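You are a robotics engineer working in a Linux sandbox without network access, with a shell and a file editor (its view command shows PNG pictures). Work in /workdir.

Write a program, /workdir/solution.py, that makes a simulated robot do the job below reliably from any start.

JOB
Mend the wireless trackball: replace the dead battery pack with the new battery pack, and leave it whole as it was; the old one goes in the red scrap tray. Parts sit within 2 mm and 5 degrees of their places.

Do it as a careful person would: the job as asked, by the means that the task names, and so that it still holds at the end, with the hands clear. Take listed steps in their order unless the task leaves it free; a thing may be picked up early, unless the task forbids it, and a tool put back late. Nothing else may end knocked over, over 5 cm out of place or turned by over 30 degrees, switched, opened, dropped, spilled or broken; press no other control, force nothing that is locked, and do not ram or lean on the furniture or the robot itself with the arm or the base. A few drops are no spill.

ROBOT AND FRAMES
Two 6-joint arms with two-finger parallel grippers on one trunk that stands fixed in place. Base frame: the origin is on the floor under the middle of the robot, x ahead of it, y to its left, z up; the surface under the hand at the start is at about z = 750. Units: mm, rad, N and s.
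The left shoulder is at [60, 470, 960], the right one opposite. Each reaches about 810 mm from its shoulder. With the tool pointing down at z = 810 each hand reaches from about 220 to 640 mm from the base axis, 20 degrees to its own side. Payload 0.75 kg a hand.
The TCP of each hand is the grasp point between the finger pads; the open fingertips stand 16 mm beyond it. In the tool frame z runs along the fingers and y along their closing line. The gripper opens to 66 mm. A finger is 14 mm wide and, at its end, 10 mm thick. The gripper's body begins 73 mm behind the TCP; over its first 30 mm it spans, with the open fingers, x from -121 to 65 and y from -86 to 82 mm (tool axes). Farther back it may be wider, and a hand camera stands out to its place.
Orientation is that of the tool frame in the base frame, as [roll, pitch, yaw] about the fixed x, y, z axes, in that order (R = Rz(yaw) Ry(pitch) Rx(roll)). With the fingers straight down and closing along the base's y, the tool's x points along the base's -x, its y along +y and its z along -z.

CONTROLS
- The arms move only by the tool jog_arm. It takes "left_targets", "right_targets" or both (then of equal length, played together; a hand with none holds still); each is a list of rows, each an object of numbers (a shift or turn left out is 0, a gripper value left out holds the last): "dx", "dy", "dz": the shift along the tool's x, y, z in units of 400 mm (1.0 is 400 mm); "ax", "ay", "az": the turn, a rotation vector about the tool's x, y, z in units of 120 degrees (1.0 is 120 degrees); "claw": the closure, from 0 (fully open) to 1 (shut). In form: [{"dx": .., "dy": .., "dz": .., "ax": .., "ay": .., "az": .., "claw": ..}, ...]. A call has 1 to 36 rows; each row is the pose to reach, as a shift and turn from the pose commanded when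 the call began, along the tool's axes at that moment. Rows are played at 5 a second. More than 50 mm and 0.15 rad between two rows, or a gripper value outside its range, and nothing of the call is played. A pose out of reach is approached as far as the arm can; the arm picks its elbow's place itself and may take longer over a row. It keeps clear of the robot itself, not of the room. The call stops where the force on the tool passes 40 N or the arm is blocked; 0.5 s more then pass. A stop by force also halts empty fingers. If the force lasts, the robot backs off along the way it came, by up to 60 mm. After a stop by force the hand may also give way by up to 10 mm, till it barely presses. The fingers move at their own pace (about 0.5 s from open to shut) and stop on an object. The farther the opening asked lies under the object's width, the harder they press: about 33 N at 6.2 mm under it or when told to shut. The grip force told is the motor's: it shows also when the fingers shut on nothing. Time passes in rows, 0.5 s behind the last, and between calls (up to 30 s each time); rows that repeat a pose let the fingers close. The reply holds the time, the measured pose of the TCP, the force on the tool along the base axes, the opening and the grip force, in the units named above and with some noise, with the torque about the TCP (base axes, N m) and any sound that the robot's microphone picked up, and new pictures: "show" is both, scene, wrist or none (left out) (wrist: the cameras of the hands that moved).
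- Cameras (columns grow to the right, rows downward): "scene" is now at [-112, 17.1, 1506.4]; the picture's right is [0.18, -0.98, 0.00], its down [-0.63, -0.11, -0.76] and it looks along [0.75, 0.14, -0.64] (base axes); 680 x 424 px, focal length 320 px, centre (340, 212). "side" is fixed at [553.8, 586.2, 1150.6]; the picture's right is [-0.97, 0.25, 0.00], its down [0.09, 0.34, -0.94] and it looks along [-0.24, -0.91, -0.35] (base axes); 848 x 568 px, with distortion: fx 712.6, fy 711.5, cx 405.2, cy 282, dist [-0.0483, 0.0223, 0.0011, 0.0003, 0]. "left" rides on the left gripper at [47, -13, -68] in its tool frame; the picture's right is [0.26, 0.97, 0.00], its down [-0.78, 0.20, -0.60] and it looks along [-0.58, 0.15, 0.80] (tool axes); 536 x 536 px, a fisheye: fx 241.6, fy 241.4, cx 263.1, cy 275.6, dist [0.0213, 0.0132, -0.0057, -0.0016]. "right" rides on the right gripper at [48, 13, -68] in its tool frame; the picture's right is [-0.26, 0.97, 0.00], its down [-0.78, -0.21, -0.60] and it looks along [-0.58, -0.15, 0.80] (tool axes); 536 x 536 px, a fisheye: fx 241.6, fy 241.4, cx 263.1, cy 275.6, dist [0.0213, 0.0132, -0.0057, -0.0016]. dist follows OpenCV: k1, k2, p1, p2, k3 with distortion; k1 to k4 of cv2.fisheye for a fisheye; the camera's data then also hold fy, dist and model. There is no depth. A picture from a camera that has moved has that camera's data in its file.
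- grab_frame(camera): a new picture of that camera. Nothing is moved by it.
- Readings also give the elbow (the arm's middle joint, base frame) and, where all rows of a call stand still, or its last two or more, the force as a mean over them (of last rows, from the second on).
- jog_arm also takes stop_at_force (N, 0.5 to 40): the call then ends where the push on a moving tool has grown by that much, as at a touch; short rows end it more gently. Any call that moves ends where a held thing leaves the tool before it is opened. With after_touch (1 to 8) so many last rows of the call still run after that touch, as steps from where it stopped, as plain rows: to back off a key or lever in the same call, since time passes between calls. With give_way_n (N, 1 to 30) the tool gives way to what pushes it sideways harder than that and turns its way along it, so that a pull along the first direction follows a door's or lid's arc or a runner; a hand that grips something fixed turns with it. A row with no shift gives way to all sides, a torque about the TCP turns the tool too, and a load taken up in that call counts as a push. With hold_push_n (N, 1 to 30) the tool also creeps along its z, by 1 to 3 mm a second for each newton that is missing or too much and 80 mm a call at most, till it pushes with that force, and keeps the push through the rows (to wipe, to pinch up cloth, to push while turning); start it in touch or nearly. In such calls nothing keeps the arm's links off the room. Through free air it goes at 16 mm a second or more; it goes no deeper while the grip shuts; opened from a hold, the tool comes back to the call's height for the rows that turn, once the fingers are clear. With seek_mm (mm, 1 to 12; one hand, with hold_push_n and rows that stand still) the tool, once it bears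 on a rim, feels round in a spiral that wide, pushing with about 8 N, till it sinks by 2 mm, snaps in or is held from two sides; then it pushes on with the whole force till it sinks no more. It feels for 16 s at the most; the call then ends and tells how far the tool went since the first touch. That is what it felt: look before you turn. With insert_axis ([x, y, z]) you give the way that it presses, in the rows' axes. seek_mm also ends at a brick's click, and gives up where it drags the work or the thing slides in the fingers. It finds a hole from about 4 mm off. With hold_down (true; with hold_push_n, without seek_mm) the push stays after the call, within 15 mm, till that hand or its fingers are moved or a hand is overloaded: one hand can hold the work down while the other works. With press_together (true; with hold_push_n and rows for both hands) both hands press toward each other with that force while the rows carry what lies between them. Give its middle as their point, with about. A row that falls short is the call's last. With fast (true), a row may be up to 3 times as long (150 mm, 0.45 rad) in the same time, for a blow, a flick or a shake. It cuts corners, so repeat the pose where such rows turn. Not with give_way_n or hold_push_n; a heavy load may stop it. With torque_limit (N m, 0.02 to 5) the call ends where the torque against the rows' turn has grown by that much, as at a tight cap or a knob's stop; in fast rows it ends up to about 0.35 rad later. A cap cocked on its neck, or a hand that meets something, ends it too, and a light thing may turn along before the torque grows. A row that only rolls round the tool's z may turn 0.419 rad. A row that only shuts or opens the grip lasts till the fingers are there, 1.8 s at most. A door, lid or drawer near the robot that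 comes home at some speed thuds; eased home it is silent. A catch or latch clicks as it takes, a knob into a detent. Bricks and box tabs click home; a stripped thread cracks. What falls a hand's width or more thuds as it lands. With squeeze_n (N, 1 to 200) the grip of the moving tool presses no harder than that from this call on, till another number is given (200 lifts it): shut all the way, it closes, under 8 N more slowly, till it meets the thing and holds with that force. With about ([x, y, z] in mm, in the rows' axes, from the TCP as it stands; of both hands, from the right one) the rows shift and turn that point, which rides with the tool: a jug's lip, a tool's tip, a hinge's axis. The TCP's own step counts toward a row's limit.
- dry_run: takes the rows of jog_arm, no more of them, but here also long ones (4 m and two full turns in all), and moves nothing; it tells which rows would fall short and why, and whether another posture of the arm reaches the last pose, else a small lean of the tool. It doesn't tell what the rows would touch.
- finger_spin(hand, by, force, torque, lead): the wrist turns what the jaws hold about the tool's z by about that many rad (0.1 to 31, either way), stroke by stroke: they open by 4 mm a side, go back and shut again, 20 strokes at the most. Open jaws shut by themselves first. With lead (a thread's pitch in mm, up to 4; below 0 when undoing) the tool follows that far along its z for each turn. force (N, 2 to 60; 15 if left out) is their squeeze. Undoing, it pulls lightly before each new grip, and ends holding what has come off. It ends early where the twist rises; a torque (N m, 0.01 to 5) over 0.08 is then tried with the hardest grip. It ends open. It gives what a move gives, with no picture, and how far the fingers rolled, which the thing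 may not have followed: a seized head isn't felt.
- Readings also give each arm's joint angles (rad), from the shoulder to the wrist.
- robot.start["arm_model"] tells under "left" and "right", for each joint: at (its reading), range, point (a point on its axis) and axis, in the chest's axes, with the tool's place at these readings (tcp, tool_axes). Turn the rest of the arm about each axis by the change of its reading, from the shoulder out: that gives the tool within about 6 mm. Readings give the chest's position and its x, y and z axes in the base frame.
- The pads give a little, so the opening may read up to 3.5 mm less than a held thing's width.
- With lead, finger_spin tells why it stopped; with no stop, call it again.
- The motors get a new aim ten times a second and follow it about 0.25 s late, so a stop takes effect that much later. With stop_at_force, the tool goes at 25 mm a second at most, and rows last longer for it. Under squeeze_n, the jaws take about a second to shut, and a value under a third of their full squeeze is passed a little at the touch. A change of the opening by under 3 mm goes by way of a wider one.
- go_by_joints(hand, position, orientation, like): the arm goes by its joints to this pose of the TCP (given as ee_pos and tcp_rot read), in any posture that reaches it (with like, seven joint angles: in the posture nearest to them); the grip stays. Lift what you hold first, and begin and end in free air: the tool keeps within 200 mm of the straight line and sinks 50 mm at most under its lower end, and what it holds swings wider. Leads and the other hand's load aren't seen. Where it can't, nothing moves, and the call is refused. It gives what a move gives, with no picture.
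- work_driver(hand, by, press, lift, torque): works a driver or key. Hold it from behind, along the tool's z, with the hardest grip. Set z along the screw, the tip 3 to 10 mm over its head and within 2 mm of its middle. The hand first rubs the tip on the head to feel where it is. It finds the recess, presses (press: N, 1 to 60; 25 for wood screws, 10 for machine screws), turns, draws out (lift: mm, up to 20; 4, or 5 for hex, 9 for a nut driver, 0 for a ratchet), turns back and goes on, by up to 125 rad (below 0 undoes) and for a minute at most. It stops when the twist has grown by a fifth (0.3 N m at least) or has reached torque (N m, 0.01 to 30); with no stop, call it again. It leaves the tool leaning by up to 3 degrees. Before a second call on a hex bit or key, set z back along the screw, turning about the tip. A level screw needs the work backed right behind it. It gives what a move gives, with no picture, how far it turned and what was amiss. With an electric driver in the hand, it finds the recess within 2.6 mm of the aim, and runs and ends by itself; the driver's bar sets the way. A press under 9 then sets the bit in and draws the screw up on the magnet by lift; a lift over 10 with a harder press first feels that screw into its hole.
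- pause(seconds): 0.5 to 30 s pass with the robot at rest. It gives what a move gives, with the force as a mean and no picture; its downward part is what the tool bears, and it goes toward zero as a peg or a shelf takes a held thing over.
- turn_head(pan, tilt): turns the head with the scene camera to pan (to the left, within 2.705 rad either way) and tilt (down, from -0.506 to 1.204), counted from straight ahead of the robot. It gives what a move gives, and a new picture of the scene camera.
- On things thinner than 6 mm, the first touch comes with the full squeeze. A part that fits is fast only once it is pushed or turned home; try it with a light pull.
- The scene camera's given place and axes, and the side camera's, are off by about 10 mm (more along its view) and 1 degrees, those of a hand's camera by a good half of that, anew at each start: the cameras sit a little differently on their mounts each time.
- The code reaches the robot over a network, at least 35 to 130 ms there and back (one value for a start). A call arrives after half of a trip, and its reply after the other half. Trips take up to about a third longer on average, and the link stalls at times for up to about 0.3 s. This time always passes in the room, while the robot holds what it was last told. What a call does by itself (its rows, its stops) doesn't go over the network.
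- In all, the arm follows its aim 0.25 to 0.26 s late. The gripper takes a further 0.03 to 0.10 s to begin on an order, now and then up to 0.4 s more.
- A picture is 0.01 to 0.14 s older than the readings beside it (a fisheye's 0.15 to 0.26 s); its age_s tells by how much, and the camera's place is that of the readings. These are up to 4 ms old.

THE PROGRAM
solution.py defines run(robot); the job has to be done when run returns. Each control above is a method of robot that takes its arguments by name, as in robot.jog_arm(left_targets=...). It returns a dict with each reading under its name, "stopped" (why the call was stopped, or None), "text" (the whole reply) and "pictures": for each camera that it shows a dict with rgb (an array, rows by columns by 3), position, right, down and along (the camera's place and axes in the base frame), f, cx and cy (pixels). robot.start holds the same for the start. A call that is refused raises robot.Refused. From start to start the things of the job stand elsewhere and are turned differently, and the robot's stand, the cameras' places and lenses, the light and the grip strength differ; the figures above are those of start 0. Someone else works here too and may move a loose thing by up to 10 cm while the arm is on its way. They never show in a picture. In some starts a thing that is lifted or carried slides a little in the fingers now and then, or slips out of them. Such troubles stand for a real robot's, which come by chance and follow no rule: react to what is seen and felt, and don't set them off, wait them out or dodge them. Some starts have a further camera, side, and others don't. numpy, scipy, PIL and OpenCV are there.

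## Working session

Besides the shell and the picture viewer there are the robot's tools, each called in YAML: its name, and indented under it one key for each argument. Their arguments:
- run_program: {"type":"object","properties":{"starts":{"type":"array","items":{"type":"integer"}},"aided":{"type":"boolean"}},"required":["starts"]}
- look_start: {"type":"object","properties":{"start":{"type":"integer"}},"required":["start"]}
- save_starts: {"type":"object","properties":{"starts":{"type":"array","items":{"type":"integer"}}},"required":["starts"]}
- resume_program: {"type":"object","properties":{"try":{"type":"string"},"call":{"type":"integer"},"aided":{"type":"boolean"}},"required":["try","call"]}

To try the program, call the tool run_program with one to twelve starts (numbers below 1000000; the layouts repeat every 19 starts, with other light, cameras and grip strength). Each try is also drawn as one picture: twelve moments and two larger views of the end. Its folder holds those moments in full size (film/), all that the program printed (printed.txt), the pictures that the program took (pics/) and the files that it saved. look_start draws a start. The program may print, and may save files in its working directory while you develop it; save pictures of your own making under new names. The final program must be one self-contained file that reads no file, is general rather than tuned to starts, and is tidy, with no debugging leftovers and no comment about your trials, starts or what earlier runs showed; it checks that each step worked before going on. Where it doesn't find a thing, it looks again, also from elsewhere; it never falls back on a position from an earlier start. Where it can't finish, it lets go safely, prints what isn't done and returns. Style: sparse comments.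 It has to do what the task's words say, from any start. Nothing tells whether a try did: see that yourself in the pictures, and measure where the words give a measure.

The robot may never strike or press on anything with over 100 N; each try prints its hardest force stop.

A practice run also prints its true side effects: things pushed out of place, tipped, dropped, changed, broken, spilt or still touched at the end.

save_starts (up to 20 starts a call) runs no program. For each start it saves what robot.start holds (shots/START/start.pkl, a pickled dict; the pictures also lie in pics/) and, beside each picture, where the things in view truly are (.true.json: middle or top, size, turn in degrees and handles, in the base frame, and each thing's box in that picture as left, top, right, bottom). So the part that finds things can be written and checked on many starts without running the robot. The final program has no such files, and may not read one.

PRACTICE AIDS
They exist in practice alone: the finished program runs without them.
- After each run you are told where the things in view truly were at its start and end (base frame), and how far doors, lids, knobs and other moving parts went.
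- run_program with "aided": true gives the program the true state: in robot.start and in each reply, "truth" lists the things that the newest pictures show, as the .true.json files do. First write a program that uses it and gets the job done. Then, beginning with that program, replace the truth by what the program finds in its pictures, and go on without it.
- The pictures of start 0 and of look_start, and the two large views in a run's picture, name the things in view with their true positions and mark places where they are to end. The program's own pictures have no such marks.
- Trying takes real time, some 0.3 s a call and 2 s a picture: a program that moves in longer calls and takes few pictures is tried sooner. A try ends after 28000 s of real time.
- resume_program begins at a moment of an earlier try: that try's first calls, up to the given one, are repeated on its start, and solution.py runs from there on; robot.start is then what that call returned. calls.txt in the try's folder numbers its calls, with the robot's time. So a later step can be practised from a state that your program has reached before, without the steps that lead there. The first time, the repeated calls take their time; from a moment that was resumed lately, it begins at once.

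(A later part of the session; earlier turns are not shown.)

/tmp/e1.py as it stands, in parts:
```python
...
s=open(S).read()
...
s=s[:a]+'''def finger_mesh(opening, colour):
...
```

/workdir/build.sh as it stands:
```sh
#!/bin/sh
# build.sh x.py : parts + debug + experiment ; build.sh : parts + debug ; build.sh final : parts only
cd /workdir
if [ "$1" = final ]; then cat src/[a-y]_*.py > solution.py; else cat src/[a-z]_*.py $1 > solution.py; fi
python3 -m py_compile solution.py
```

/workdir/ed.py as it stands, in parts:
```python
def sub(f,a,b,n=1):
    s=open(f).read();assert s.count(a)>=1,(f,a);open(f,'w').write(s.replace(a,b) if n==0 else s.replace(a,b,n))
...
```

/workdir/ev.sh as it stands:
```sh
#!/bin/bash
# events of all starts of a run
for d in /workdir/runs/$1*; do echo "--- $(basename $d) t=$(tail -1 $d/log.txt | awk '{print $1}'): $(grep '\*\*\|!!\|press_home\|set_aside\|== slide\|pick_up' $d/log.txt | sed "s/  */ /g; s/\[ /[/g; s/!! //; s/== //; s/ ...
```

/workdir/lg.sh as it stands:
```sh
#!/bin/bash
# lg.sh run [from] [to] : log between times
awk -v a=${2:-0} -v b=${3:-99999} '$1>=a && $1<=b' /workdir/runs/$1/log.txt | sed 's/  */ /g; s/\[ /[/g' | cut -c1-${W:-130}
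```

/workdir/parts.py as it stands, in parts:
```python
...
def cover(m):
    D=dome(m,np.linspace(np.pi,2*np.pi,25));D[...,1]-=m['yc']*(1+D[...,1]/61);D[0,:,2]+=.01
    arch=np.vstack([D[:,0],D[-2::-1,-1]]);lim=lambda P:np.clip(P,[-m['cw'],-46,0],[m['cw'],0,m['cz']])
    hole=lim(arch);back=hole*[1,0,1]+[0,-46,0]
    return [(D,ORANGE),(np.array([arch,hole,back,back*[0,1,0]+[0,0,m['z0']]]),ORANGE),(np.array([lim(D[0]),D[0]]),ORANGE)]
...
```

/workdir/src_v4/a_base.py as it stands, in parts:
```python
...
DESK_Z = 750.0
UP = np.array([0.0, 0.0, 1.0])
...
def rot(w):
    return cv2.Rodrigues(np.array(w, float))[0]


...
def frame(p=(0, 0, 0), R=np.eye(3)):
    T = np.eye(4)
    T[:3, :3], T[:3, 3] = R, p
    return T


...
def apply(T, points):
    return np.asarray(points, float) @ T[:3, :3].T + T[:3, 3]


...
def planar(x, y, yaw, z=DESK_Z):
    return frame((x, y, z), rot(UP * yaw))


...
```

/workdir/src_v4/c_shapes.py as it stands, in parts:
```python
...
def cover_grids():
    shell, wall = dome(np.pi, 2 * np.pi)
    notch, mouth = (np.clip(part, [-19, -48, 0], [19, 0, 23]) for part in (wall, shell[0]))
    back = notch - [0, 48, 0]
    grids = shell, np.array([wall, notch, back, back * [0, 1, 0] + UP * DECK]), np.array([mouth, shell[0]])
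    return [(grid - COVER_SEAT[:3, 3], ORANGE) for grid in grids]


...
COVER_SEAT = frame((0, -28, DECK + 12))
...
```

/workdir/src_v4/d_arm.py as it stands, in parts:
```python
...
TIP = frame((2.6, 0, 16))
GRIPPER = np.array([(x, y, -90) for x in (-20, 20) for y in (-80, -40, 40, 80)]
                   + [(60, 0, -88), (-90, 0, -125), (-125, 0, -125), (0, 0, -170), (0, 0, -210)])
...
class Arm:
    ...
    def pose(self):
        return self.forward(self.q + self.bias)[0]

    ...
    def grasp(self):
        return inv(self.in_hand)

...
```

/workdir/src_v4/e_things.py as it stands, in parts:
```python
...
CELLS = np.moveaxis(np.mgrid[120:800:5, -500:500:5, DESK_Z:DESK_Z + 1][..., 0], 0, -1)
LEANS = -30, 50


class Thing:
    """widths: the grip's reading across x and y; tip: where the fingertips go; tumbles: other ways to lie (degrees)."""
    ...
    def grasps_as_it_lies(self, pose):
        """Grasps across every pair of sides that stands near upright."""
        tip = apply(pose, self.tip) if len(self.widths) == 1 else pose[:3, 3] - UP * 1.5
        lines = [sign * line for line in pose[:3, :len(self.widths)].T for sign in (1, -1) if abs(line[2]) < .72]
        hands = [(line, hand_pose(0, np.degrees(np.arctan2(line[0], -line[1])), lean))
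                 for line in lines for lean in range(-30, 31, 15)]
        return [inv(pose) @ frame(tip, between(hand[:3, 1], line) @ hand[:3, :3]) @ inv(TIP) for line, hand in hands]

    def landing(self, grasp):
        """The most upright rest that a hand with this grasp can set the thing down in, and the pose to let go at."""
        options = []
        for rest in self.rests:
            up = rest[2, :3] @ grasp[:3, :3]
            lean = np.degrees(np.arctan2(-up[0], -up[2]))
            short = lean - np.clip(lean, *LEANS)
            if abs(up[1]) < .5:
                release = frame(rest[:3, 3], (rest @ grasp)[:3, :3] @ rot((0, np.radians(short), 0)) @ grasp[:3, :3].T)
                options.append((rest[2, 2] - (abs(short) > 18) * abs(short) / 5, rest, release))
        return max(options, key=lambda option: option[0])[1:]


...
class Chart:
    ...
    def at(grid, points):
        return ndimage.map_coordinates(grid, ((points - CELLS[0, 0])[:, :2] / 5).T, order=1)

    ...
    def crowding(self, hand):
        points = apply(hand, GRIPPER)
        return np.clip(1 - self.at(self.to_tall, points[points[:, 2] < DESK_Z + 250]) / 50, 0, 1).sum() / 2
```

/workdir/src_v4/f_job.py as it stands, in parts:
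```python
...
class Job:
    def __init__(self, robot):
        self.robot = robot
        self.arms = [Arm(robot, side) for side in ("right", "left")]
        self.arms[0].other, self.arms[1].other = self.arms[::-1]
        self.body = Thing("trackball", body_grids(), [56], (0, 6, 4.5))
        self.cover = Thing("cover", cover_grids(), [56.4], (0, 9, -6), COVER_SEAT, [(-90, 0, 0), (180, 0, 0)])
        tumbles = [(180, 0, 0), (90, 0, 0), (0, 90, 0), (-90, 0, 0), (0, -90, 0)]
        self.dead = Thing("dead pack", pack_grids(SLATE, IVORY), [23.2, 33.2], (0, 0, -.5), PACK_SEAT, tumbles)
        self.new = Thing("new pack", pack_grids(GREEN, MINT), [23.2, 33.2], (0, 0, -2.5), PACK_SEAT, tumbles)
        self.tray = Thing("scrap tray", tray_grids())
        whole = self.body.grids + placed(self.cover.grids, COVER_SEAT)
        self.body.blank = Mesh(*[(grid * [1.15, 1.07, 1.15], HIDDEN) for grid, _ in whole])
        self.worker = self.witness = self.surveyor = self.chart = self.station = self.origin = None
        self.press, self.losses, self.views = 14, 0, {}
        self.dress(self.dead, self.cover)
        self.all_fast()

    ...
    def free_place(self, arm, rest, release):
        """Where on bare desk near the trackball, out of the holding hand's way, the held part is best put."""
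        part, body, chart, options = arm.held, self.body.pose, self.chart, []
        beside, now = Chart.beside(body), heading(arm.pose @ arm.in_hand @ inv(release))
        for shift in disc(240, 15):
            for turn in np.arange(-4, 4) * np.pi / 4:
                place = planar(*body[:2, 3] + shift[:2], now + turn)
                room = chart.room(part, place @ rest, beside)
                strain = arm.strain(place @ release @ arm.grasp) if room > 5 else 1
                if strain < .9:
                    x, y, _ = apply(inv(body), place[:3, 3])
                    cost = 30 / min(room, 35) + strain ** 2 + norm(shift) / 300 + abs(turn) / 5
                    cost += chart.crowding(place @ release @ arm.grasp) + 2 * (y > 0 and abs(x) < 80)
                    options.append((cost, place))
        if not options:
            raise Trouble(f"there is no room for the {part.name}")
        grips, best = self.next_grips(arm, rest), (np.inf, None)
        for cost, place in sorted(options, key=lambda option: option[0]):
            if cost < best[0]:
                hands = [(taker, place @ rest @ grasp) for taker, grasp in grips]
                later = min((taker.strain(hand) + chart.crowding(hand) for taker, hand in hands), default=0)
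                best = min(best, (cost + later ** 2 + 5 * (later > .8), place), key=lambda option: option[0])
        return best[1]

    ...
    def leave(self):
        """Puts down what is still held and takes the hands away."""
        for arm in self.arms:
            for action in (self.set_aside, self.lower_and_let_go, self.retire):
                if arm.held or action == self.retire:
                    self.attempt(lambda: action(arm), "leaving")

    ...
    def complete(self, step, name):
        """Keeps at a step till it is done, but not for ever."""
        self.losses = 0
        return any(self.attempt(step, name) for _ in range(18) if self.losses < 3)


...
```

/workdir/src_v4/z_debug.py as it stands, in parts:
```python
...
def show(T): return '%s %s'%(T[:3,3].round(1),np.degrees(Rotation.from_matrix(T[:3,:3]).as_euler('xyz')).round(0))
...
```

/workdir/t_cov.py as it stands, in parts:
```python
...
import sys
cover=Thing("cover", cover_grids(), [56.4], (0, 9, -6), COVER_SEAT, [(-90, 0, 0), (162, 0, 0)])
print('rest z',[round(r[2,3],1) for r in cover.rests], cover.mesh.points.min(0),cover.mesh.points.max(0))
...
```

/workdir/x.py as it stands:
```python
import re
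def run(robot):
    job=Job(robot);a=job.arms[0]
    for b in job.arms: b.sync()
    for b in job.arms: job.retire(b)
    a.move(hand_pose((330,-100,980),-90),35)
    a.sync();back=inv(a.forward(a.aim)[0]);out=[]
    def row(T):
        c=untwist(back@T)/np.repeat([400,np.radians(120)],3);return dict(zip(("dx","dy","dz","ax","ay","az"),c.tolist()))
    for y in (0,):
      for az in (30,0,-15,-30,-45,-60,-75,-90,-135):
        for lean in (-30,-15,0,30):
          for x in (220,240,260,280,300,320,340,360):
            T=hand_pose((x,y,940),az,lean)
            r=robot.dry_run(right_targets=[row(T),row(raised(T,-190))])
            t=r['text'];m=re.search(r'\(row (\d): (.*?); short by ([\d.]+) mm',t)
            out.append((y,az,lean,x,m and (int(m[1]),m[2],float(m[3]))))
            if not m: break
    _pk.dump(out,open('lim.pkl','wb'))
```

```bash
cd /workdir; cat ed.py; python3 - <<'E'
from ed import *
sub(J,'[(-90, 0, 0), (180, 0, 0)])','[(-90, 0, 0), (162, 0, 0)])')
sub(T,'''LEANS = -30, 50
''','')
sub(T,'''            short = lean - np.clip(lean, *LEANS)
''','''            short = lean - np.clip(lean, -30, 60 if (rest @ grasp @ TIP)[2, 3] > 22 else 50)
''')
sub(T,'(abs(short) > 18)','(abs(short) > 24)')
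sub(T,'''        return np.clip(1 - self.at(self.to_tall, points[points[:, 2] < DESK_Z + 250]) / 50, 0, 1).sum() / 2
''','''        return np.clip(1 - self.at(self.to_tall, points[points[:, 2] < DESK_Z + 250]) / 50, 0, 1).sum() / 2

    def skims(self, hand, body):
        """Whether a leaning gripper's body comes down over anything."""
        points = apply(hand, GRIPPER)
        return (self.at(np.minimum(self.to_things, body), points[points[:, 2] < DESK_Z + 48]) < 30).any()
''')
sub(J,'''                strain = arm.strain(place @ release @ arm.grasp) if room > 5 else 1
''','''                hand = place @ release @ arm.grasp
                strain = arm.strain(hand) if room > 5 else 1
''')
sub(J,'''                    cost += chart.crowding(place @ release @ arm.grasp) + 2 * (y > 0 and abs(x) < 80)
''','''                    cost += chart.crowding(hand) + 4 * chart.skims(hand, beside) + 2 * (y > 0 and abs(x) < 80)
''')
E
cat > x_flip.py <<'E'

_flip={'on':True};_land=Thing.landing;_job=[]
def landing(self,grasp):
    if self.name!='cover' or not _flip['on']: return _land(self,grasp)
    options=[]
    for rest in self.rests:
        up=rest[2,:3]@grasp[:3,:3];lean=np.degrees(np.arctan2(-up[0],-up[2]))
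        short=lean-np.clip(lean,-30,60 if (rest@grasp@TIP)[2,3]>22 else 50)
        if abs(up[1])<.5:
            release=frame(rest[:3,3],(rest@grasp)[:3,:3]@rot((0,np.radians(short),0))@grasp[:3,:3].T)
            fake=rest.copy();options.append((-rest[2,2]-(abs(short)>33)*abs(short)/5,rest,release))
    return max(options,key=lambda o:o[0])[1:]
Thing.landing=landing
_choose=Job.choose
def choose(s,thing,grasps,goals=(),extra=lambda g:0):
    if thing is s.cover and _flip['on']: extra=lambda g:6*thing.landing(g)[0][2,2]
    return _choose(s,thing,grasps,goals,extra)
Job.choose=choose
_ng=Job.next_grips
def next_grips(s,arm,rest):
    if arm.held is s.cover and _flip['on']:
        return [(t,g) for t in s.arms for g in s.cover.grasps_as_it_lies(rest) if s.cover.landing(g)[0][2,2]<rest[2,2]-.5]
    return _ng(s,arm,rest)
Job.next_grips=next_grips
_sa=Job.set_aside
def set_aside(s,arm):
    part=arm.held;down=part is s.cover and _flip['on'] and part.landing(arm.grasp)[0][2,2]<-.5
    say('!! landing',show(part.landing(arm.grasp)[1]))
    try: _sa(s,arm)
    finally:
        if down and arm.held is None:
            _flip['on']=False;say('!! FLIPPED',show(part.pose));part.pose=frame(part.pose[:3,3]+[8,-6,0],rot(UP*.7)@rot((.6,0,0)));part.fallen=part.perched=True
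Job.set_aside=set_aside
def run(robot):
    job=Job(robot)
    steps=[job.begin,job.take_off_cover]
    while steps and job.complete(steps[0],'step'): steps.pop(0)
    job.leave();print('left',len(steps))
E
./build.sh x_flip.py && echo ok
```

```text
def sub(f,a,b,n=1):
    s=open(f).read();assert s.count(a)>=1,(f,a);open(f,'w').write(s.replace(a,b) if n==0 else s.replace(a,b,n))
B,V,S,A,J,Z=['/workdir/src/%s.py'%n for n in('a_base','b_vision','c_shapes','d_arm','f_job','z_debug')];T='/workdir/src/e_things.py'
ok
```

run_program:
  starts: [1041,1,2,3]

```text
start 1041: the program ran to its end; ended at 502 s after 346 calls; force stops 0; side effects: none; picture: runs/052_start1041/film.png
truly, at the start (base frame, mm): wireless trackball middle [373.0, 33.0, 772.0], turned -110.0 degrees; new battery pack middle [305.0, 207.0, 757.0], turned 49.0 degrees; palm cover middle [345.0, 43.0, 775.0], turned -110.0 degrees; red scrap tray top [340.0, -135.0, 754.0], turned -90.0 degrees; scrap tray middle [340.0, -135.0, 760.0], turned -90.0 degrees; instruction card middle [344.0, -290.0, 751.0], turned -90.0 degrees; lid middle [620.0, 45.0, 960.0], turned -90.0 degrees; game case middle [600.0, -86.0, 785.0], turned -101.0 degrees; cross screwdriver middle [525.0, -265.0, 765.0], turned -76.0 degrees; game case middle [600.0, -83.0, 771.0], turned -84.0 degrees; game case middle [600.0, -80.0, 757.0], turned -95.0 degrees; water bottle middle [620.0, 45.0, 856.0], turned -90.0 degrees; sponge middle [518.0, 275.0, 766.0]; mug middle [560.0, 145.0, 797.0], turned -150.0 degrees; print button middle [632.0, 254.0, 803.0], slid to -0.0 (shut 0.0, open 2.0); red game controller right stick middle [571.0, 419.0, 801.0], turned to 0.0 degrees (shut -22.0, open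 22.0)
truly, at the end (base frame, mm): wireless trackball middle [355.0, 10.0, 772.0], turned -2.0 degrees; new battery pack middle [305.0, 207.0, 757.0], turned 49.0 degrees; palm cover middle [447.0, 160.0, 759.0], turned 38.0 degrees; dead battery pack middle [354.0, -14.0, 765.0], turned -2.0 degrees; red scrap tray top [340.0, -135.0, 754.0], turned -90.0 degrees; instruction card middle [344.0, -290.0, 751.0], turned -90.0 degrees; sponge middle [518.0, 275.0, 766.0]; red game controller right stick middle [571.0, 419.0, 801.0], turned to 0.0 degrees (shut -22.0, open 22.0); scrap tray middle [340.0, -135.0, 760.0], turned -90.0 degrees; cross screwdriver middle [525.0, -265.0, 765.0], turned -76.0 degrees; red game controller middle [557.0, 445.0, 771.0], turned -90.0 degrees; red game controller left stick middle [594.0, 497.0, 796.0], turned to 0.0 degrees (shut -22.0, open 22.0); marker pen middle [525.0, 610.0, 759.0], turned -102.0 degrees; print button middle [632.0, 254.0, 803.0], slid to -0.0 (shut 0.0, open 2.0); mug middle [560.0, 145.0, 797.0], turned -149.0 degrees
truly, parts that move: print button slides from 0 (shut) to 2 (open) mm: -0 at the start, -0 to -0 on the way, -0 at the end; red game controller right stick turns from -22 (shut) to 22 (open) degrees: 0 at the start, 0 to 0 on the way, 0 at the end; red game controller left stick turns from -22 (shut) to 22 (open) degrees: 0 at the start, 0 to 0 on the way, 0 at the end; red game controller direction pad slides from 0 (shut) to 2 (open) mm: -0 at the start, -0 to -0 on the way, -0 at the end; red game controller button 2 slides from 0 (shut) to 2 (open) mm: -0 at the start, -0 to -0 on the way, -0 at the end; screen cleaner spray bottle trigger turns from 0 (shut) to 20 (open) degrees: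 -0 at the start, -0 to -0 on the way, -0 at the end; label printer lid turns from 0 (shut) to 105 (open) degrees: -0 at the start, -0 to -0 on the way, -0 at the end; red game controller button 3 slides from 0 (shut) to 2 (open) mm: -0 at the start, -0 to -0 on the way, -0 at the end
left 1

start 1: the program ran to its end; ended at 485 s after 346 calls; force stops 0; side effects: none; picture: runs/052_start1/film.png
truly, at the start (base frame, mm): wireless trackball middle [448.0, 42.0, 772.0], turned -95.0 degrees; new battery pack middle [335.0, 37.0, 757.0], turned -126.0 degrees; palm cover middle [417.0, 44.0, 775.0], turned -95.0 degrees; red scrap tray top [390.0, -135.0, 754.0], turned -90.0 degrees; scrap tray middle [390.0, -135.0, 760.0], turned -90.0 degrees; instruction card middle [391.0, -284.0, 751.0], turned -106.0 degrees; lid middle [670.0, 45.0, 960.0], turned -90.0 degrees; mug middle [610.0, 145.0, 797.0], turned -150.0 degrees
truly, at the end (base frame, mm): wireless trackball middle [429.0, 0.0, 772.0], turned -1.0 degrees; new battery pack middle [335.0, 37.0, 757.0], turned -126.0 degrees; palm cover middle [345.0, 215.0, 759.0], turned 130.0 degrees; dead battery pack middle [428.0, -24.0, 765.0], turned -1.0 degrees; red scrap tray top [390.0, -135.0, 754.0], turned -90.0 degrees; instruction card middle [391.0, -284.0, 751.0], turned -106.0 degrees; scrap tray middle [390.0, -135.0, 760.0], turned -90.0 degrees; sponge middle [568.0, 275.0, 766.0]; red game controller right stick middle [621.0, 419.0, 801.0], turned to 0.0 degrees (shut -22.0, open 22.0); red game controller direction pad middle [619.0, 471.0, 794.0], slid to -0.0 (shut 0.0, open 2.0); red game controller middle [607.0, 445.0, 771.0], turned -90.0 degrees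; cross screwdriver middle [575.0, -265.0, 765.0], turned -76.0 degrees; red game controller left stick middle [644.0, 497.0, 796.0], turned to 0.0 degrees (shut -22.0, open 22.0); marker pen middle [575.0, 610.0, 759.0], turned -102.0 degrees
truly, parts that move: red game controller right stick turns from -22 (shut) to 22 (open) degrees: 0 at the start, 0 to 0 on the way, 0 at the end; red game controller direction pad slides from 0 (shut) to 2 (open) mm: -0 at the start, -0 to -0 on the way, -0 at the end; red game controller left stick turns from -22 (shut) to 22 (open) degrees: 0 at the start, 0 to 0 on the way, 0 at the end; print button slides from 0 (shut) to 2 (open) mm: -0 at the start, -0 to -0 on the way, -0 at the end; red game controller button 2 slides from 0 (shut) to 2 (open) mm: -0 at the start, -0 to -0 on the way, -0 at the end; red game controller right trigger button slides from 0 (shut) to 4 (open) mm: -0 at the start, -0 to -0 on the way, -0 at the end; label printer lid turns from 0 (shut) to 105 (open) degrees: -0 at the start, -0 to -0 on the way, -0 at the end; red game controller button 3 slides from 0 (shut) to 2 (open) mm: -0 at the start, -0 to -0 on the way, -0 at the end
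While step: the cover is not where it was
left 1

start 2: the program ran to its end; ended at 529 s after 351 calls; force stops 0; side effects: none; picture: runs/052_start2/film.png
truly, at the start (base frame, mm): wireless trackball middle [401.0, 5.0, 772.0], turned -91.0 degrees; new battery pack middle [318.0, 109.0, 757.0], turned -27.0 degrees; palm cover middle [370.0, 6.0, 775.0], turned -91.0 degrees; red scrap tray top [390.0, -135.0, 754.0], turned -90.0 degrees; scrap tray middle [390.0, -135.0, 760.0], turned -90.0 degrees; instruction card middle [432.0, -303.0, 751.0], turned -91.0 degrees; lid middle [670.0, 45.0, 960.0], turned -90.0 degrees; cross screwdriver middle [575.0, -265.0, 765.0], turned -76.0 degrees; game case middle [650.0, -86.0, 785.0], turned -101.0 degrees; game case middle [650.0, -83.0, 771.0], turned -84.0 degrees; water bottle middle [670.0, 45.0, 856.0], turned -90.0 degrees; game case middle [650.0, -80.0, 757.0], turned -95.0 degrees; mug middle [610.0, 145.0, 797.0], turned -150.0 degrees
truly, at the end (base frame, mm): wireless trackball middle [387.0, 2.0, 772.0], turned 3.0 degrees; new battery pack middle [318.0, 109.0, 757.0], turned -27.0 degrees; palm cover middle [481.0, 120.0, 759.0], turned 90.0 degrees; dead battery pack middle [388.0, -22.0, 765.0], turned 3.0 degrees; red scrap tray top [390.0, -135.0, 754.0], turned -90.0 degrees; instruction card middle [432.0, -303.0, 751.0], turned -91.0 degrees; scrap tray middle [390.0, -135.0, 760.0], turned -90.0 degrees; sponge middle [568.0, 275.0, 766.0]; red game controller right stick middle [621.0, 419.0, 801.0], turned to 0.0 degrees (shut -22.0, open 22.0); red game controller direction pad middle [620.0, 471.0, 794.0], slid to -0.0 (shut 0.0, open 2.0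); red game controller middle [607.0, 445.0, 771.0], turned -90.0 degrees; cross screwdriver middle [575.0, -265.0, 765.0], turned -76.0 degrees; red game controller left stick middle [644.0, 497.0, 796.0], turned to 0.0 degrees (shut -22.0, open 22.0); marker pen middle [575.0, 610.0, 759.0], turned -102.0 degrees
truly, parts that move: red game controller right stick turns from -22 (shut) to 22 (open) degrees: 0 at the start, 0 to 0 on the way, 0 at the end; red game controller left stick turns from -22 (shut) to 22 (open) degrees: 0 at the start, 0 to 0 on the way, 0 at the end; red game controller direction pad slides from 0 (shut) to 2 (open) mm: -0 at the start, -0 to -0 on the way, -0 at the end; print button slides from 0 (shut) to 2 (open) mm: -0 at the start, -0 to -0 on the way, -0 at the end; label printer lid turns from 0 (shut) to 105 (open) degrees: -0 at the start, -0 to -0 on the way, -0 at the end; red game controller button 2 slides from 0 (shut) to 2 (open) mm: -0 at the start, -0 to -0 on the way, -0 at the end; red game controller button 3 slides from 0 (shut) to 2 (open) mm: -0 at the start, -0 to -0 on the way, -0 at the end; top pedestal drawer slides from 0 (shut) to 455 (open) mm: 0 at the start, 0 to 0 on the way, 0 at the end
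left 1

start 3: the program ran to its end; ended at 473 s after 347 calls; force stops 0; side effects: none; picture: runs/052_start3/film.png
truly, at the start (base frame, mm): wireless trackball middle [383.0, 10.0, 772.0], turned -124.0 degrees; new battery pack middle [392.0, 152.0, 757.0], turned 169.0 degrees; palm cover middle [358.0, 27.0, 775.0], turned -124.0 degrees; red scrap tray top [390.0, -135.0, 754.0], turned -90.0 degrees; scrap tray middle [390.0, -135.0, 760.0], turned -90.0 degrees; lid middle [670.0, 45.0, 960.0], turned -90.0 degrees; instruction card middle [375.0, -270.0, 751.0], turned -92.0 degrees; mug middle [610.0, 145.0, 797.0], turned -150.0 degrees; sponge middle [568.0, 275.0, 766.0]; water bottle middle [670.0, 45.0, 856.0], turned -90.0 degrees
truly, at the end (base frame, mm): wireless trackball middle [364.0, 9.0, 772.0], turned -3.0 degrees; new battery pack middle [392.0, 152.0, 757.0], turned 169.0 degrees; palm cover middle [485.0, 173.0, 759.0], turned 36.0 degrees; dead battery pack middle [362.0, -15.0, 765.0], turned -3.0 degrees; red scrap tray top [390.0, -135.0, 754.0], turned -90.0 degrees; instruction card middle [375.0, -270.0, 751.0], turned -92.0 degrees; scrap tray middle [390.0, -135.0, 760.0], turned -90.0 degrees; sponge middle [568.0, 275.0, 766.0]; red game controller right stick middle [621.0, 419.0, 801.0], turned to 0.0 degrees (shut -22.0, open 22.0); cross screwdriver middle [575.0, -265.0, 765.0], turned -76.0 degrees; red game controller middle [607.0, 445.0, 771.0], turned -90.0 degrees
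truly, parts that move: red game controller right stick turns from -22 (shut) to 22 (open) degrees: 0 at the start, 0 to 0 on the way, 0 at the end; red game controller left stick turns from -22 (shut) to 22 (open) degrees: 0 at the start, 0 to 0 on the way, 0 at the end; print button slides from 0 (shut) to 2 (open) mm: -0 at the start, -0 to -0 on the way, -0 at the end; label printer lid turns from 0 (shut) to 105 (open) degrees: -0 at the start, -0 to -0 on the way, -0 at the end; red game controller button 2 slides from 0 (shut) to 2 (open) mm: -0 at the start, -0 to -0 on the way, -0 at the end; top pedestal drawer slides from 0 (shut) to 455 (open) mm: 0 at the start, 0 to 0 on the way, 0 at the end; red game controller direction pad slides from 0 (shut) to 2 (open) mm: -0 at the start, -0 to -0 on the way, -0 at the end; red game controller button 3 slides from 0 (shut) to 2 (open) mm: -0 at the start, -0 to -0 on the way, -0 at the end
left 1
```

```bash
cd /workdir; W=70 ./ev.sh 052; W=140 ./lg.sh 052_start2 0 175 | grep -v 'move\|search' | tail -45
```

```text
--- 052_start1 t=484.6:  30 slide left left ; 110 pop ; 120 lifts False [2.6, 2.8] [0.9, 0.9] #20; 122 landing [0. 0. 28.] [-60. -0. -0.]; 122 set_aside right; 136 pick_up cover; 178 landing [0. 0. 14.4] [-165. -0. -0.]; 178 set_aside left; 190 ** TROUBLE the cover is not where it was; 190 FLIPPED [517.3 100.9 764.4] [162. 0. 88.]; 190 pick_up cover; 232 landing [0. 0. 14.4] [162. 0. 0.]; 232 set_aside left; 243 pick_up cover; 280 landing [0. 0. 14.4] [162. 0. 0.]; 280 set_aside left; 291 pick_up cover; 324 landing [0. 0. 14.4] [162. 0. 0.]; 324 set_aside left; 334 pick_up cover; 370 landing [0. 0. 14.4] [162. 0. 0.]; 370 set_aside left; 380 pick_up cover; 417 landing [0. 0. 14.4] [162. 0. 0.]; 417 set_aside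 left; 427 pick_up cover; 467 landing [0. 0. 14.4] [162. 0. 0.]; 467 set_aside left;
--- 052_start1041 t=502.1:  31 slide left left ; 114 pop ; 124 lifts False [2.5, 18.0] [0.93, 0.37] #20; 126 landing [0. 0. 28.] [-60. -0. -0.]; 126 set_aside right; 140 pick_up cover; 189 landing [0. 0. 14.4] [180. 0. -0.]; 189 set_aside left; 201 FLIPPED [448.7 196.6 764.4] [162. 0. 130.]; 201 pick_up cover; 244 landing [0. 0. 14.4] [162. 0. 0.]; 244 set_aside left; 254 pick_up cover; 293 landing [0. 0. 14.4] [162. 0. 0.]; 293 set_aside left; 303 pick_up cover; 345 landing [0. 0. 14.4] [162. 0. 0.]; 345 set_aside left; 355 pick_up cover; 395 landing [0. 0. 14.4] [162. 0. 0.]; 395 set_aside left; 405 pick_up cover; 441 landing [0. 0. 14.4] [162. 0. 0.]; 441 set_aside left; 451 pick_up cover; 487 landing [0. 0. 14.4] [162. 0. 0.]; 487 set_aside left;
--- 052_start2 t=528.9:  33 slide left right ; 125 pop ; 135 lifts False [2.4, 26.3] [0.95, 0.11] #22; 137 landing [0. 0. 28.] [-60. -0. 0.]; 137 set_aside right; 152 pick_up cover; 203 landing [0. 0. 14.4] [-179. 0. -0.]; 203 set_aside left; 216 FLIPPED [470.3 93.9 764.4] [162. 0. 90.]; 216 pick_up cover; 259 landing [0. 0. 14.4] [162. 0. 0.]; 259 set_aside left; 270 pick_up cover; 309 landing [0. 0. 14.4] [162. 0. 0.]; 309 set_aside left; 319 pick_up cover; 358 landing [0. 0. 14.4] [162. 0. 0.]; 358 set_aside left; 369 pick_up cover; 405 landing [0. 0. 14.4] [162. 0. -0.]; 405 set_aside left; 415 pick_up cover; 456 landing [0. 0. 14.4] [162. 0. 0.]; 456 set_aside left; 467 pick_up cover; 510 landing [0. 0. 14.4] [162. 0. 0.]; 510 set_aside left;
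--- 052_start3 t=473.2:  30 slide left left ; 114 pop ; 124 lifts False [3.1, 25.4] [0.95, 0.33] #20; 126 landing [0. 0. 28.] [-68. 0. -0.]; 126 set_aside right; 141 pick_up cover; 186 landing [0. 0. 14.4] [180. 0. -0.]; 186 set_aside left; 200 FLIPPED [503.5 158. 764.4] [162. 0. -9.]; 200 pick_up cover; 240 landing [0. 0. 14.4] [162. 0. 0.]; 240 set_aside left; 250 pick_up cover; 283 landing [0. 0. 14.4] [162. -0. 0.]; 283 set_aside left; 293 pick_up cover; 327 landing [0. 0. 14.4] [162. 0. -0.]; 327 set_aside left; 337 pick_up cover; 371 landing [0. 0. 14.4] [162. 0. 0.]; 371 set_aside left; 381 pick_up cover; 414 landing [0. 0. 14.4] [162. 0. -0.]; 414 set_aside left; 424 pick_up cover; 458 landing [0. 0. 14.4] [162. 0. 0.]; 458 set_aside left;
 51.8 sight r trackball [428.9 -7.9 750. ] [0. 0. -92.] q [0.88] #9 0.2s b [0 8 -13 -78 -56 -1]
 57.2 grip r (0, 12) 56.1 [433.3 -7.9 772.1]
 64.6 grip r (66.0,) 65.7 [409.5 -4.1 772.3]
 66.4 sight r trackball [411.4 -3.7 750. ] [0. 0. 2.] q [0.97] #10 0.1s b [0 9 -16 -67 -74 -21]
 66.4 == set_up
 66.4 == locate trackball right
 70.5 sight r trackball [411. -3.3 750. ] [0. 0. 1.] q [0.94] #11 0.1s b [0 9 -16 -69 -71 -20]
 72.8 sight r trackball [409.4 -5.3 750. ] [0. 0. 2.] q [0.93] #12 0.1s b [0 9 -16 -67 -63 -23]
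 72.8 == survey right
 80.3 station right None
 80.3 == pull cover
 80.3 == locate trackball left
 87.1 sight l trackball [372.3 -7.7 750. ] [0. 0. 0.] q [0.04, 0.95, 0.95] #13 0.7s b [0 -1 0 53 6 0]
 89.8 sight l trackball [369.2 -9.1 750. ] [0. 0. 0.] q [0.97] #14 0.1s b [0 -2 0 67 10 0]
 89.8 == locate trackball right
 96.9 sight r trackball [406.3 -4.8 750. ] [0. 0. 2.] q [0.03, 0.94, 0.94] #15 0.7s b [0 8 -17 -63 -60 -24]
 99.7 sight r trackball [406.5 -6.4 750. ] [0. 0. 2.] q [0.93] #16 0.1s b [0 8 -17 -61 -53 -24]
 105.0 sight r trackball [407.7 -10. 750. ] [0. 0. 2.] q [0.97] #17 0.2s b [0 7 -17 -69 -51 -27]
 107.2 sight r trackball [408.3 -9.5 750. ] [0. 0. 2.] q [0.96] #18 0.2s b [0 8 -17 -69 -53 -28]
 109.1 sight r trackball [407.9 -9.4 750. ] [0. 0. 2.] q [0.91] #19 0.2s b [0 7 -16 -70 -52 -28]
 114.3 grip r (0, 25) 56.0 [410. -32.8 782.3]
 118.4 sight l trackball [376.7 -5.4 750. ] [0. 0. 2.] q [0.88] #20 0.1s b [0 -3 11 59 -3 9]
 120.7 sight l trackball [376. -4.3 750. ] [0. 0. 2.] q [0.84] #21 0.2s b [0 -4 13 59 -4 14]
 125.3 !! pop 
 135.7 !! lifts False [2.4, 26.3] [0.95, 0.11] #22
 137.5 sight r trackball [410.8 -9.8 750. ] [0. 0. 3.] q [0.95] #23 0.1s b [0 9 -14 -66 -57 -27]
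 137.5 feel [0.1 9.9 -5.2] [180. -10. 90.] q 0.76 #24
 137.5 !! landing [0. 0. 28.] [-60. -0. 0.]
 137.5 == set_aside right
 137.5 free place [500.8 5.2 750. ] [0. 0. -178.] 0.6s
 144.7 feel [-0.1 9.5 -4.7] [180. -8. 90.] q 0.90 #25
 147.0 feel [-0.1 12.1 -4.1] [180. -4. 90.] q 0.79 #26
 150.8 grip r (65.9,) 65.8 [502.7 -8.4 780. ]
 152.4 sight r trackball [411.6 -7.4 750. ] [0. 0. 3.] q [0.7, 0.16, 0.14] #27 1.1s b [0 14 -16 -63 -54 -18]
 152.4 sight r scrap tray NONE q [0.0] #28 0.3s b [0 14 -16 -63 -54 -18]
 152.4 sight r cover [503. -7.5 778. ] [-90. 0. -177.] q [0.96] #29 0.1s b [0 13 -17 -62 -52 -31]
 152.4 == pick_up cover
 152.4 == locate cover
 158.8 sight r trackball [404.8 -9.4 750. ] [0. 0. 4.] q [0.83] #30 0.1s b [0 14 -16 -60 -54 -32]
 158.8 sight r scrap tray [412.8 -156.1 750. ] [0. 0. 89.] q [0.86] #31 0.0s b [0 13 -27 -82 -30 -29]
 162.4 sight r trackball [410.1 -14.3 750. ] [0. 0. 3.] q [0.79] #32 0.1s b [0 15 -29 -80 -34 -28]
 162.4 sight r scrap tray [413.3 -149.1 750. ] [0. 0. 90.] q [0.93] #33 0.1s b [0 17 -29 -74 -38 -27]
 162.4 sight r cover [503.3 -12.6 778. ] [-90. 0. -176.] q [0.94] #34 0.0s b [0 17 -31 -77 -45 -24]
 162.4 seated False [93.2 25.4 5.8] [-1.5 126.6 -126.6] q 0.94 #35
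 162.4 == survey left
```

```bash
cd /workdir; cat lib.py | head -20; cat > t_land.py <<'E'
from lib import *
c=Thing("cover", cover_grids(), [56.4], (0, 9, -6), COVER_SEAT, [(-90, 0, 0), (162, 0, 0)])
for k in (2,1):
  pose=planar(400,0,0)@c.rests[k]
  for g in c.grasps_as_it_lies(pose):
    out=[]
    for rest in c.rests:
        up=rest[2,:3]@g[:3,:3];out.append('%5.0f h%4.1f'%(np.degrees(np.arctan2(-up[0],-up[2])),(rest@g@TIP)[2,3]))
    print(k,out,(g@TIP)[:3,3].round(1),c.landing(g)[0][2,2].round(2))
E
python3 t_land.py
```

```text
import pickle,glob,sys,time,json
exec(''.join(open(f).read() for f in sorted(glob.glob('/workdir/src/[a-y]_*.py'))))
np.set_printoptions(precision=2,suppress=True,linewidth=200)
def fake(i):
    class R: pass
    f=R();f.start=pickle.load(open('/workdir/shots/%d/start.pkl'%i,'rb'));return f
2 ['  132 h 6.0', ' -138 h19.0', '  -30 h22.8'] [ 0.  9. -6.] -0.95
2 ['  147 h 6.0', ' -123 h19.0', '  -15 h22.8'] [ 0.  9. -6.] -0.95
2 ['  162 h 6.0', ' -108 h19.0', '   -0 h22.8'] [ 0.  9. -6.] -0.95
2 ['  177 h 6.0', '  -93 h19.0', '   15 h22.8'] [ 0.  9. -6.] -0.95
2 [' -168 h 6.0', '  -78 h19.0', '   30 h22.8'] [ 0.  9. -6.] -0.95
2 ['  168 h 6.0', '   78 h19.0', '  -30 h22.8'] [ 0.  9. -6.] -0.95
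2 [' -177 h 6.0', '   93 h19.0', '  -15 h22.8'] [ 0.  9. -6.] -0.95
2 [' -162 h 6.0', '  108 h19.0', '    0 h22.8'] [ 0.  9. -6.] -0.95
2 [' -147 h 6.0', '  123 h19.0', '   15 h22.8'] [ 0.  9. -6.] -0.95
2 [' -132 h 6.0', '  138 h19.0', '   30 h22.8'] [ 0.  9. -6.] -0.95
1 [' -120 h 6.0', '  -30 h19.0', '   78 h22.8'] [ 0.  9. -6.] 0.0
1 [' -105 h 6.0', '  -15 h19.0', '   93 h22.8'] [ 0.  9. -6.] 0.0
1 ['  -90 h 6.0', '   -0 h19.0', '  108 h22.8'] [ 0.  9. -6.] 0.0
1 ['  -75 h 6.0', '   15 h19.0', '  123 h22.8'] [ 0.  9. -6.] 0.0
1 ['  -60 h 6.0', '   30 h19.0', '  138 h22.8'] [ 0.  9. -6.] 0.0
1 ['   60 h 6.0', '  -30 h19.0', ' -138 h22.8'] [ 0.  9. -6.] 1.0
1 ['   75 h 6.0', '  -15 h19.0', ' -123 h22.8'] [ 0.  9. -6.] 0.0
1 ['   90 h 6.0', '   -0 h19.0', ' -108 h22.8'] [ 0.  9. -6.] 0.0
1 ['  105 h 6.0', '   15 h19.0', '  -93 h22.8'] [ 0.  9. -6.] 0.0
1 ['  120 h 6.0', '   30 h19.0', '  -78 h22.8'] [ 0.  9. -6.] 0.0
```

```bash
cd /workdir; python3 - <<'E'
from ed import *
sub(T,'''        tip = apply(pose, self.tip) if len(self.widths) == 1 else pose[:3, 3] - UP * 1.5
''','''        by_middle = len(self.widths) > 1 or pose[2, 2] < -.5
        tip = pose[:3, 3] - UP * 1.5 if by_middle else apply(pose, self.tip)
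''')
sub(T,'[2, 3] > 22 else 50','[2, 3] > 25 else 50')
E
python3 t_land.py | head -10; sed -i 's/>22 else 50/>15 else 50/' x_flip.py; ./build.sh x_flip.py
```

```text
2 ['  132 h13.4', ' -138 h28.5', '  -30 h12.9'] [ 0.  -0.5  1.4] -0.95
2 ['  147 h13.4', ' -123 h28.5', '  -15 h12.9'] [ 0.  -0.5  1.4] -0.95
2 ['  162 h13.4', ' -108 h28.5', '   -0 h12.9'] [ 0.  -0.5  1.4] -0.95
2 ['  177 h13.4', '  -93 h28.5', '   15 h12.9'] [ 0.  -0.5  1.4] -0.95
2 [' -168 h13.4', '  -78 h28.5', '   30 h12.9'] [ 0.  -0.5  1.4] -0.95
2 ['  168 h13.4', '   78 h28.5', '  -30 h12.9'] [ 0.  -0.5  1.4] 0.0
2 [' -177 h13.4', '   93 h28.5', '  -15 h12.9'] [ 0.  -0.5  1.4] -0.95
2 [' -162 h13.4', '  108 h28.5', '    0 h12.9'] [ 0.  -0.5  1.4] -0.95
2 [' -147 h13.4', '  123 h28.5', '   15 h12.9'] [ 0.  -0.5  1.4] -0.95
2 [' -132 h13.4', '  138 h28.5', '   30 h12.9'] [ 0.  -0.5  1.4] -0.95
```

run_program:
  starts: [1041,1,2,3]

```text
start 1041: the program ran to its end; ended at 326 s after 202 calls; force stops 0; side effects: none; picture: runs/053_start1041/film.png
truly, at the start (base frame, mm): wireless trackball middle [373.0, 33.0, 772.0], turned -110.0 degrees; new battery pack middle [305.0, 207.0, 757.0], turned 49.0 degrees; palm cover middle [345.0, 43.0, 775.0], turned -110.0 degrees; red scrap tray top [340.0, -135.0, 754.0], turned -90.0 degrees; scrap tray middle [340.0, -135.0, 760.0], turned -90.0 degrees; instruction card middle [344.0, -290.0, 751.0], turned -90.0 degrees; lid middle [620.0, 45.0, 960.0], turned -90.0 degrees; game case middle [600.0, -86.0, 785.0], turned -101.0 degrees; cross screwdriver middle [525.0, -265.0, 765.0], turned -76.0 degrees; game case middle [600.0, -83.0, 771.0], turned -84.0 degrees; game case middle [600.0, -80.0, 757.0],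 turned -95.0 degrees; water bottle middle [620.0, 45.0, 856.0], turned -90.0 degrees; sponge middle [518.0, 275.0, 766.0]; mug middle [560.0, 145.0, 797.0], turned -150.0 degrees; print button middle [632.0, 254.0, 803.0], slid to -0.0 (shut 0.0, open 2.0); red game controller right stick middle [571.0, 419.0, 801.0], turned to 0.0 degrees (shut -22.0, open 22.0)
truly, at the end (base frame, mm): wireless trackball middle [355.0, 7.0, 772.0], turned -1.0 degrees; new battery pack middle [305.0, 207.0, 757.0], turned 49.0 degrees; palm cover middle [448.0, 81.0, 764.0], turned 178.0 degrees; dead battery pack middle [355.0, -17.0, 765.0], turned -1.0 degrees; red scrap tray top [340.0, -135.0, 754.0], turned -90.0 degrees; instruction card middle [344.0, -290.0, 751.0], turned -90.0 degrees; sponge middle [518.0, 275.0, 766.0]; red game controller right stick middle [571.0, 419.0, 801.0], turned to 0.0 degrees (shut -22.0, open 22.0); scrap tray middle [340.0, -135.0, 760.0], turned -90.0 degrees; cross screwdriver middle [525.0, -265.0, 765.0], turned -76.0 degrees; red game controller middle [557.0, 445.0, 771.0], turned -90.0 degrees; red game controller left stick middle [594.0, 497.0, 796.0], turned to 0.0 degrees (shut -22.0, open 22.0); marker pen middle [525.0, 610.0, 759.0], turned -102.0 degrees
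truly, parts that move: print button slides from 0 (shut) to 2 (open) mm: -0 at the start, -0 to -0 on the way, -0 at the end; red game controller right stick turns from -22 (shut) to 22 (open) degrees: 0 at the start, 0 to 0 on the way, 0 at the end; red game controller left stick turns from -22 (shut) to 22 (open) degrees: 0 at the start, 0 to 0 on the way, 0 at the end; red game controller direction pad slides from 0 (shut) to 2 (open) mm: -0 at the start, -0 to -0 on the way, -0 at the end; red game controller button 2 slides from 0 (shut) to 2 (open) mm: -0 at the start, -0 to -0 on the way, -0 at the end; red game controller home button slides from 0 (shut) to 2 (open) mm: -0 at the start, -0 to -0 on the way, -0 at the end; screen cleaner spray bottle trigger turns from 0 (shut) to 20 (open) degrees: -0 at the start, -0 to -0 on the way, -0 at the end; label printer lid turns from 0 (shut) to 105 (open) degrees: -0 at the start, -0 to -0 on the way, -0 at the end
left 0

start 1: the program ran to its end; ended at 335 s after 220 calls; force stops 0; side effects: none; picture: runs/053_start1/film.png
truly, at the start (base frame, mm): wireless trackball middle [448.0, 42.0, 772.0], turned -95.0 degrees; new battery pack middle [335.0, 37.0, 757.0], turned -126.0 degrees; palm cover middle [417.0, 44.0, 775.0], turned -95.0 degrees; red scrap tray top [390.0, -135.0, 754.0], turned -90.0 degrees; scrap tray middle [390.0, -135.0, 760.0], turned -90.0 degrees; instruction card middle [391.0, -284.0, 751.0], turned -106.0 degrees; lid middle [670.0, 45.0, 960.0], turned -90.0 degrees; mug middle [610.0, 145.0, 797.0], turned -150.0 degrees
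truly, at the end (base frame, mm): wireless trackball middle [430.0, 2.0, 772.0], turned 1.0 degrees; new battery pack middle [335.0, 37.0, 757.0], turned -126.0 degrees; palm cover middle [339.0, -40.0, 764.0], turned -96.0 degrees; dead battery pack middle [430.0, -22.0, 765.0], turned 1.0 degrees; red scrap tray top [390.0, -135.0, 754.0], turned -90.0 degrees; instruction card middle [391.0, -284.0, 751.0], turned -106.0 degrees; scrap tray middle [390.0, -135.0, 760.0], turned -90.0 degrees; sponge middle [568.0, 275.0, 766.0]; red game controller right stick middle [621.0, 419.0, 801.0], turned to 0.0 degrees (shut -22.0, open 22.0); red game controller direction pad middle [619.0, 471.0, 794.0], slid to -0.0 (shut 0.0, open 2.0); cross screwdriver middle [575.0, -265.0, 765.0], turned -76.0 degrees; red game controller middle [607.0, 445.0, 771.0], turned -90.0 degrees; red game controller left stick middle [644.0, 497.0, 796.0], turned to 0.0 degrees (shut -22.0, open 22.0); marker pen middle [575.0, 610.0, 759.0], turned -102.0 degrees
truly, parts that move: red game controller right stick turns from -22 (shut) to 22 (open) degrees: 0 at the start, 0 to 0 on the way, 0 at the end; red game controller direction pad slides from 0 (shut) to 2 (open) mm: -0 at the start, -0 to -0 on the way, -0 at the end; red game controller left stick turns from -22 (shut) to 22 (open) degrees: 0 at the start, 0 to 0 on the way, 0 at the end; print button slides from 0 (shut) to 2 (open) mm: -0 at the start, -0 to -0 on the way, -0 at the end; red game controller button 2 slides from 0 (shut) to 2 (open) mm: -0 at the start, -0 to -0 on the way, -0 at the end; red game controller right trigger button slides from 0 (shut) to 4 (open) mm: -0 at the start, -0 to -0 on the way, -0 at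 the end; label printer lid turns from 0 (shut) to 105 (open) degrees: -0 at the start, -0 to -0 on the way, -0 at the end; red game controller button 3 slides from 0 (shut) to 2 (open) mm: -0 at the start, -0 to -0 on the way, -0 at the end
While step: the cover has turned
left 0

start 2: the program ran to its end; ended at 283 s after 186 calls; force stops 0; side effects: none; picture: runs/053_start2/film.png
truly, at the start (base frame, mm): wireless trackball middle [401.0, 5.0, 772.0], turned -91.0 degrees; new battery pack middle [318.0, 109.0, 757.0], turned -27.0 degrees; palm cover middle [370.0, 6.0, 775.0], turned -91.0 degrees; red scrap tray top [390.0, -135.0, 754.0], turned -90.0 degrees; scrap tray middle [390.0, -135.0, 760.0], turned -90.0 degrees; instruction card middle [432.0, -303.0, 751.0], turned -91.0 degrees; lid middle [670.0, 45.0, 960.0], turned -90.0 degrees; cross screwdriver middle [575.0, -265.0, 765.0], turned -76.0 degrees; game case middle [650.0, -86.0, 785.0], turned -101.0 degrees; game case middle [650.0, -83.0, 771.0], turned -84.0 degrees; water bottle middle [670.0, 45.0, 856.0], turned -90.0 degrees; game case middle [650.0, -80.0, 757.0], turned -95.0 degrees; mug middle [610.0, 145.0, 797.0], turned -150.0 degrees
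truly, at the end (base frame, mm): wireless trackball middle [383.0, 0.0, 772.0], turned 3.0 degrees; new battery pack middle [318.0, 109.0, 757.0], turned -27.0 degrees; palm cover middle [511.0, 125.0, 759.0], turned 97.0 degrees; dead battery pack middle [384.0, -24.0, 765.0], turned 3.0 degrees; red scrap tray top [390.0, -135.0, 754.0], turned -90.0 degrees; instruction card middle [432.0, -303.0, 751.0], turned -91.0 degrees; scrap tray middle [390.0, -135.0, 760.0], turned -90.0 degrees; sponge middle [568.0, 275.0, 766.0]; red game controller right stick middle [621.0, 419.0, 801.0], turned to 0.0 degrees (shut -22.0, open 22.0); red game controller direction pad middle [620.0, 471.0, 794.0], slid to -0.0 (shut 0.0, open 2.0); red game controller middle [607.0, 445.0, 771.0], turned -90.0 degrees; cross screwdriver middle [575.0, -265.0, 765.0], turned -76.0 degrees; red game controller button 2 middle [641.0, 382.0, 789.0], slid to -0.0 (shut 0.0, open 2.0); red game controller left stick middle [644.0, 497.0, 796.0], turned to 0.0 degrees (shut -22.0, open 22.0); marker pen middle [575.0, 610.0, 759.0], turned -102.0 degrees
truly, parts that move: red game controller right stick turns from -22 (shut) to 22 (open) degrees: 0 at the start, 0 to 0 on the way, 0 at the end; red game controller left stick turns from -22 (shut) to 22 (open) degrees: 0 at the start, 0 to 0 on the way, 0 at the end; red game controller direction pad slides from 0 (shut) to 2 (open) mm: -0 at the start, -0 to -0 on the way, -0 at the end; print button slides from 0 (shut) to 2 (open) mm: -0 at the start, -0 to -0 on the way, -0 at the end; red game controller button 2 slides from 0 (shut) to 2 (open) mm: -0 at the start, -0 to -0 on the way, -0 at the end; label printer lid turns from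 0 (shut) to 105 (open) degrees: -0 at the start, -0 to -0 on the way, -0 at the end; red game controller button 3 slides from 0 (shut) to 2 (open) mm: -0 at the start, -0 to -0 on the way, -0 at the end; top pedestal drawer slides from 0 (shut) to 455 (open) mm: 0 at the start, 0 to 0 on the way, 0 at the end
While step: the right hand cannot reach [498.  52. 776.]
While step: the right hand cannot reach [498.  51. 777.]
While step: the right hand cannot reach [498.  51. 777.]
While step: the right hand cannot reach [498.  51. 777.]
While step: the right hand cannot reach [498.  51. 778.]
While step: the right hand cannot reach [498.  51. 777.]
While step: the right hand cannot reach [498.  51. 778.]
While step: the right hand cannot reach [498.  51. 778.]
While step: the right hand cannot reach [498.  51. 778.]
While step: the right hand cannot reach [498.  51. 778.]
While step: the right hand cannot reach [498.  51. 778.]
While step: the right hand cannot reach [498.  49. 777.]
While step: the right hand cannot reach [498.  49. 778.]
left 1

start 3: the program ran to its end; ended at 313 s after 203 calls; force stops 0; side effects: none; picture: runs/053_start3/film.png
truly, at the start (base frame, mm): wireless trackball middle [383.0, 10.0, 772.0], turned -124.0 degrees; new battery pack middle [392.0, 152.0, 757.0], turned 169.0 degrees; palm cover middle [358.0, 27.0, 775.0], turned -124.0 degrees; red scrap tray top [390.0, -135.0, 754.0], turned -90.0 degrees; scrap tray middle [390.0, -135.0, 760.0], turned -90.0 degrees; lid middle [670.0, 45.0, 960.0], turned -90.0 degrees; instruction card middle [375.0, -270.0, 751.0], turned -92.0 degrees; mug middle [610.0, 145.0, 797.0], turned -150.0 degrees; sponge middle [568.0, 275.0, 766.0]; water bottle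 middle [670.0, 45.0, 856.0], turned -90.0 degrees
truly, at the end (base frame, mm): wireless trackball middle [368.0, 10.0, 772.0], turned -3.0 degrees; new battery pack middle [392.0, 152.0, 757.0], turned 169.0 degrees; palm cover middle [454.0, 92.0, 764.0], turned -98.0 degrees; dead battery pack middle [367.0, -14.0, 765.0], turned -3.0 degrees; red scrap tray top [390.0, -135.0, 754.0], turned -90.0 degrees; instruction card middle [375.0, -270.0, 751.0], turned -92.0 degrees; scrap tray middle [390.0, -135.0, 760.0], turned -90.0 degrees; sponge middle [568.0, 275.0, 766.0]; red game controller right stick middle [621.0, 419.0, 801.0], turned to 0.0 degrees (shut -22.0, open 22.0); cross screwdriver middle [575.0, -265.0, 765.0], turned -76.0 degrees; red game controller direction pad middle [620.0, 471.0, 794.0], slid to -0.0 (shut 0.0, open 2.0); red game controller middle [607.0, 445.0, 771.0], turned -90.0 degrees; red game controller button 2 middle [641.0, 382.0, 789.0], slid to -0.0 (shut 0.0, open 2.0)
truly, parts that move: red game controller right stick turns from -22 (shut) to 22 (open) degrees: 0 at the start, 0 to 0 on the way, 0 at the end; red game controller left stick turns from -22 (shut) to 22 (open) degrees: 0 at the start, 0 to 0 on the way, 0 at the end; print button slides from 0 (shut) to 2 (open) mm: -0 at the start, -0 to -0 on the way, -0 at the end; red game controller button 2 slides from 0 (shut) to 2 (open) mm: -0 at the start, -0 to -0 on the way, -0 at the end; label printer lid turns from 0 (shut) to 105 (open) degrees: -0 at the start, -0 to -0 on the way, -0 at the end; top pedestal drawer slides from 0 (shut) to 455 (open) mm: 0 at the start, 0 to 0 on the way, 0 at the end; red game controller direction pad slides from 0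 (shut) to 2 (open) mm: -0 at the start, -0 to -0 on the way, -0 at the end; red game controller button 3 slides from 0 (shut) to 2 (open) mm: -0 at the start, -0 to -0 on the way, -0 at the end
left 0
```

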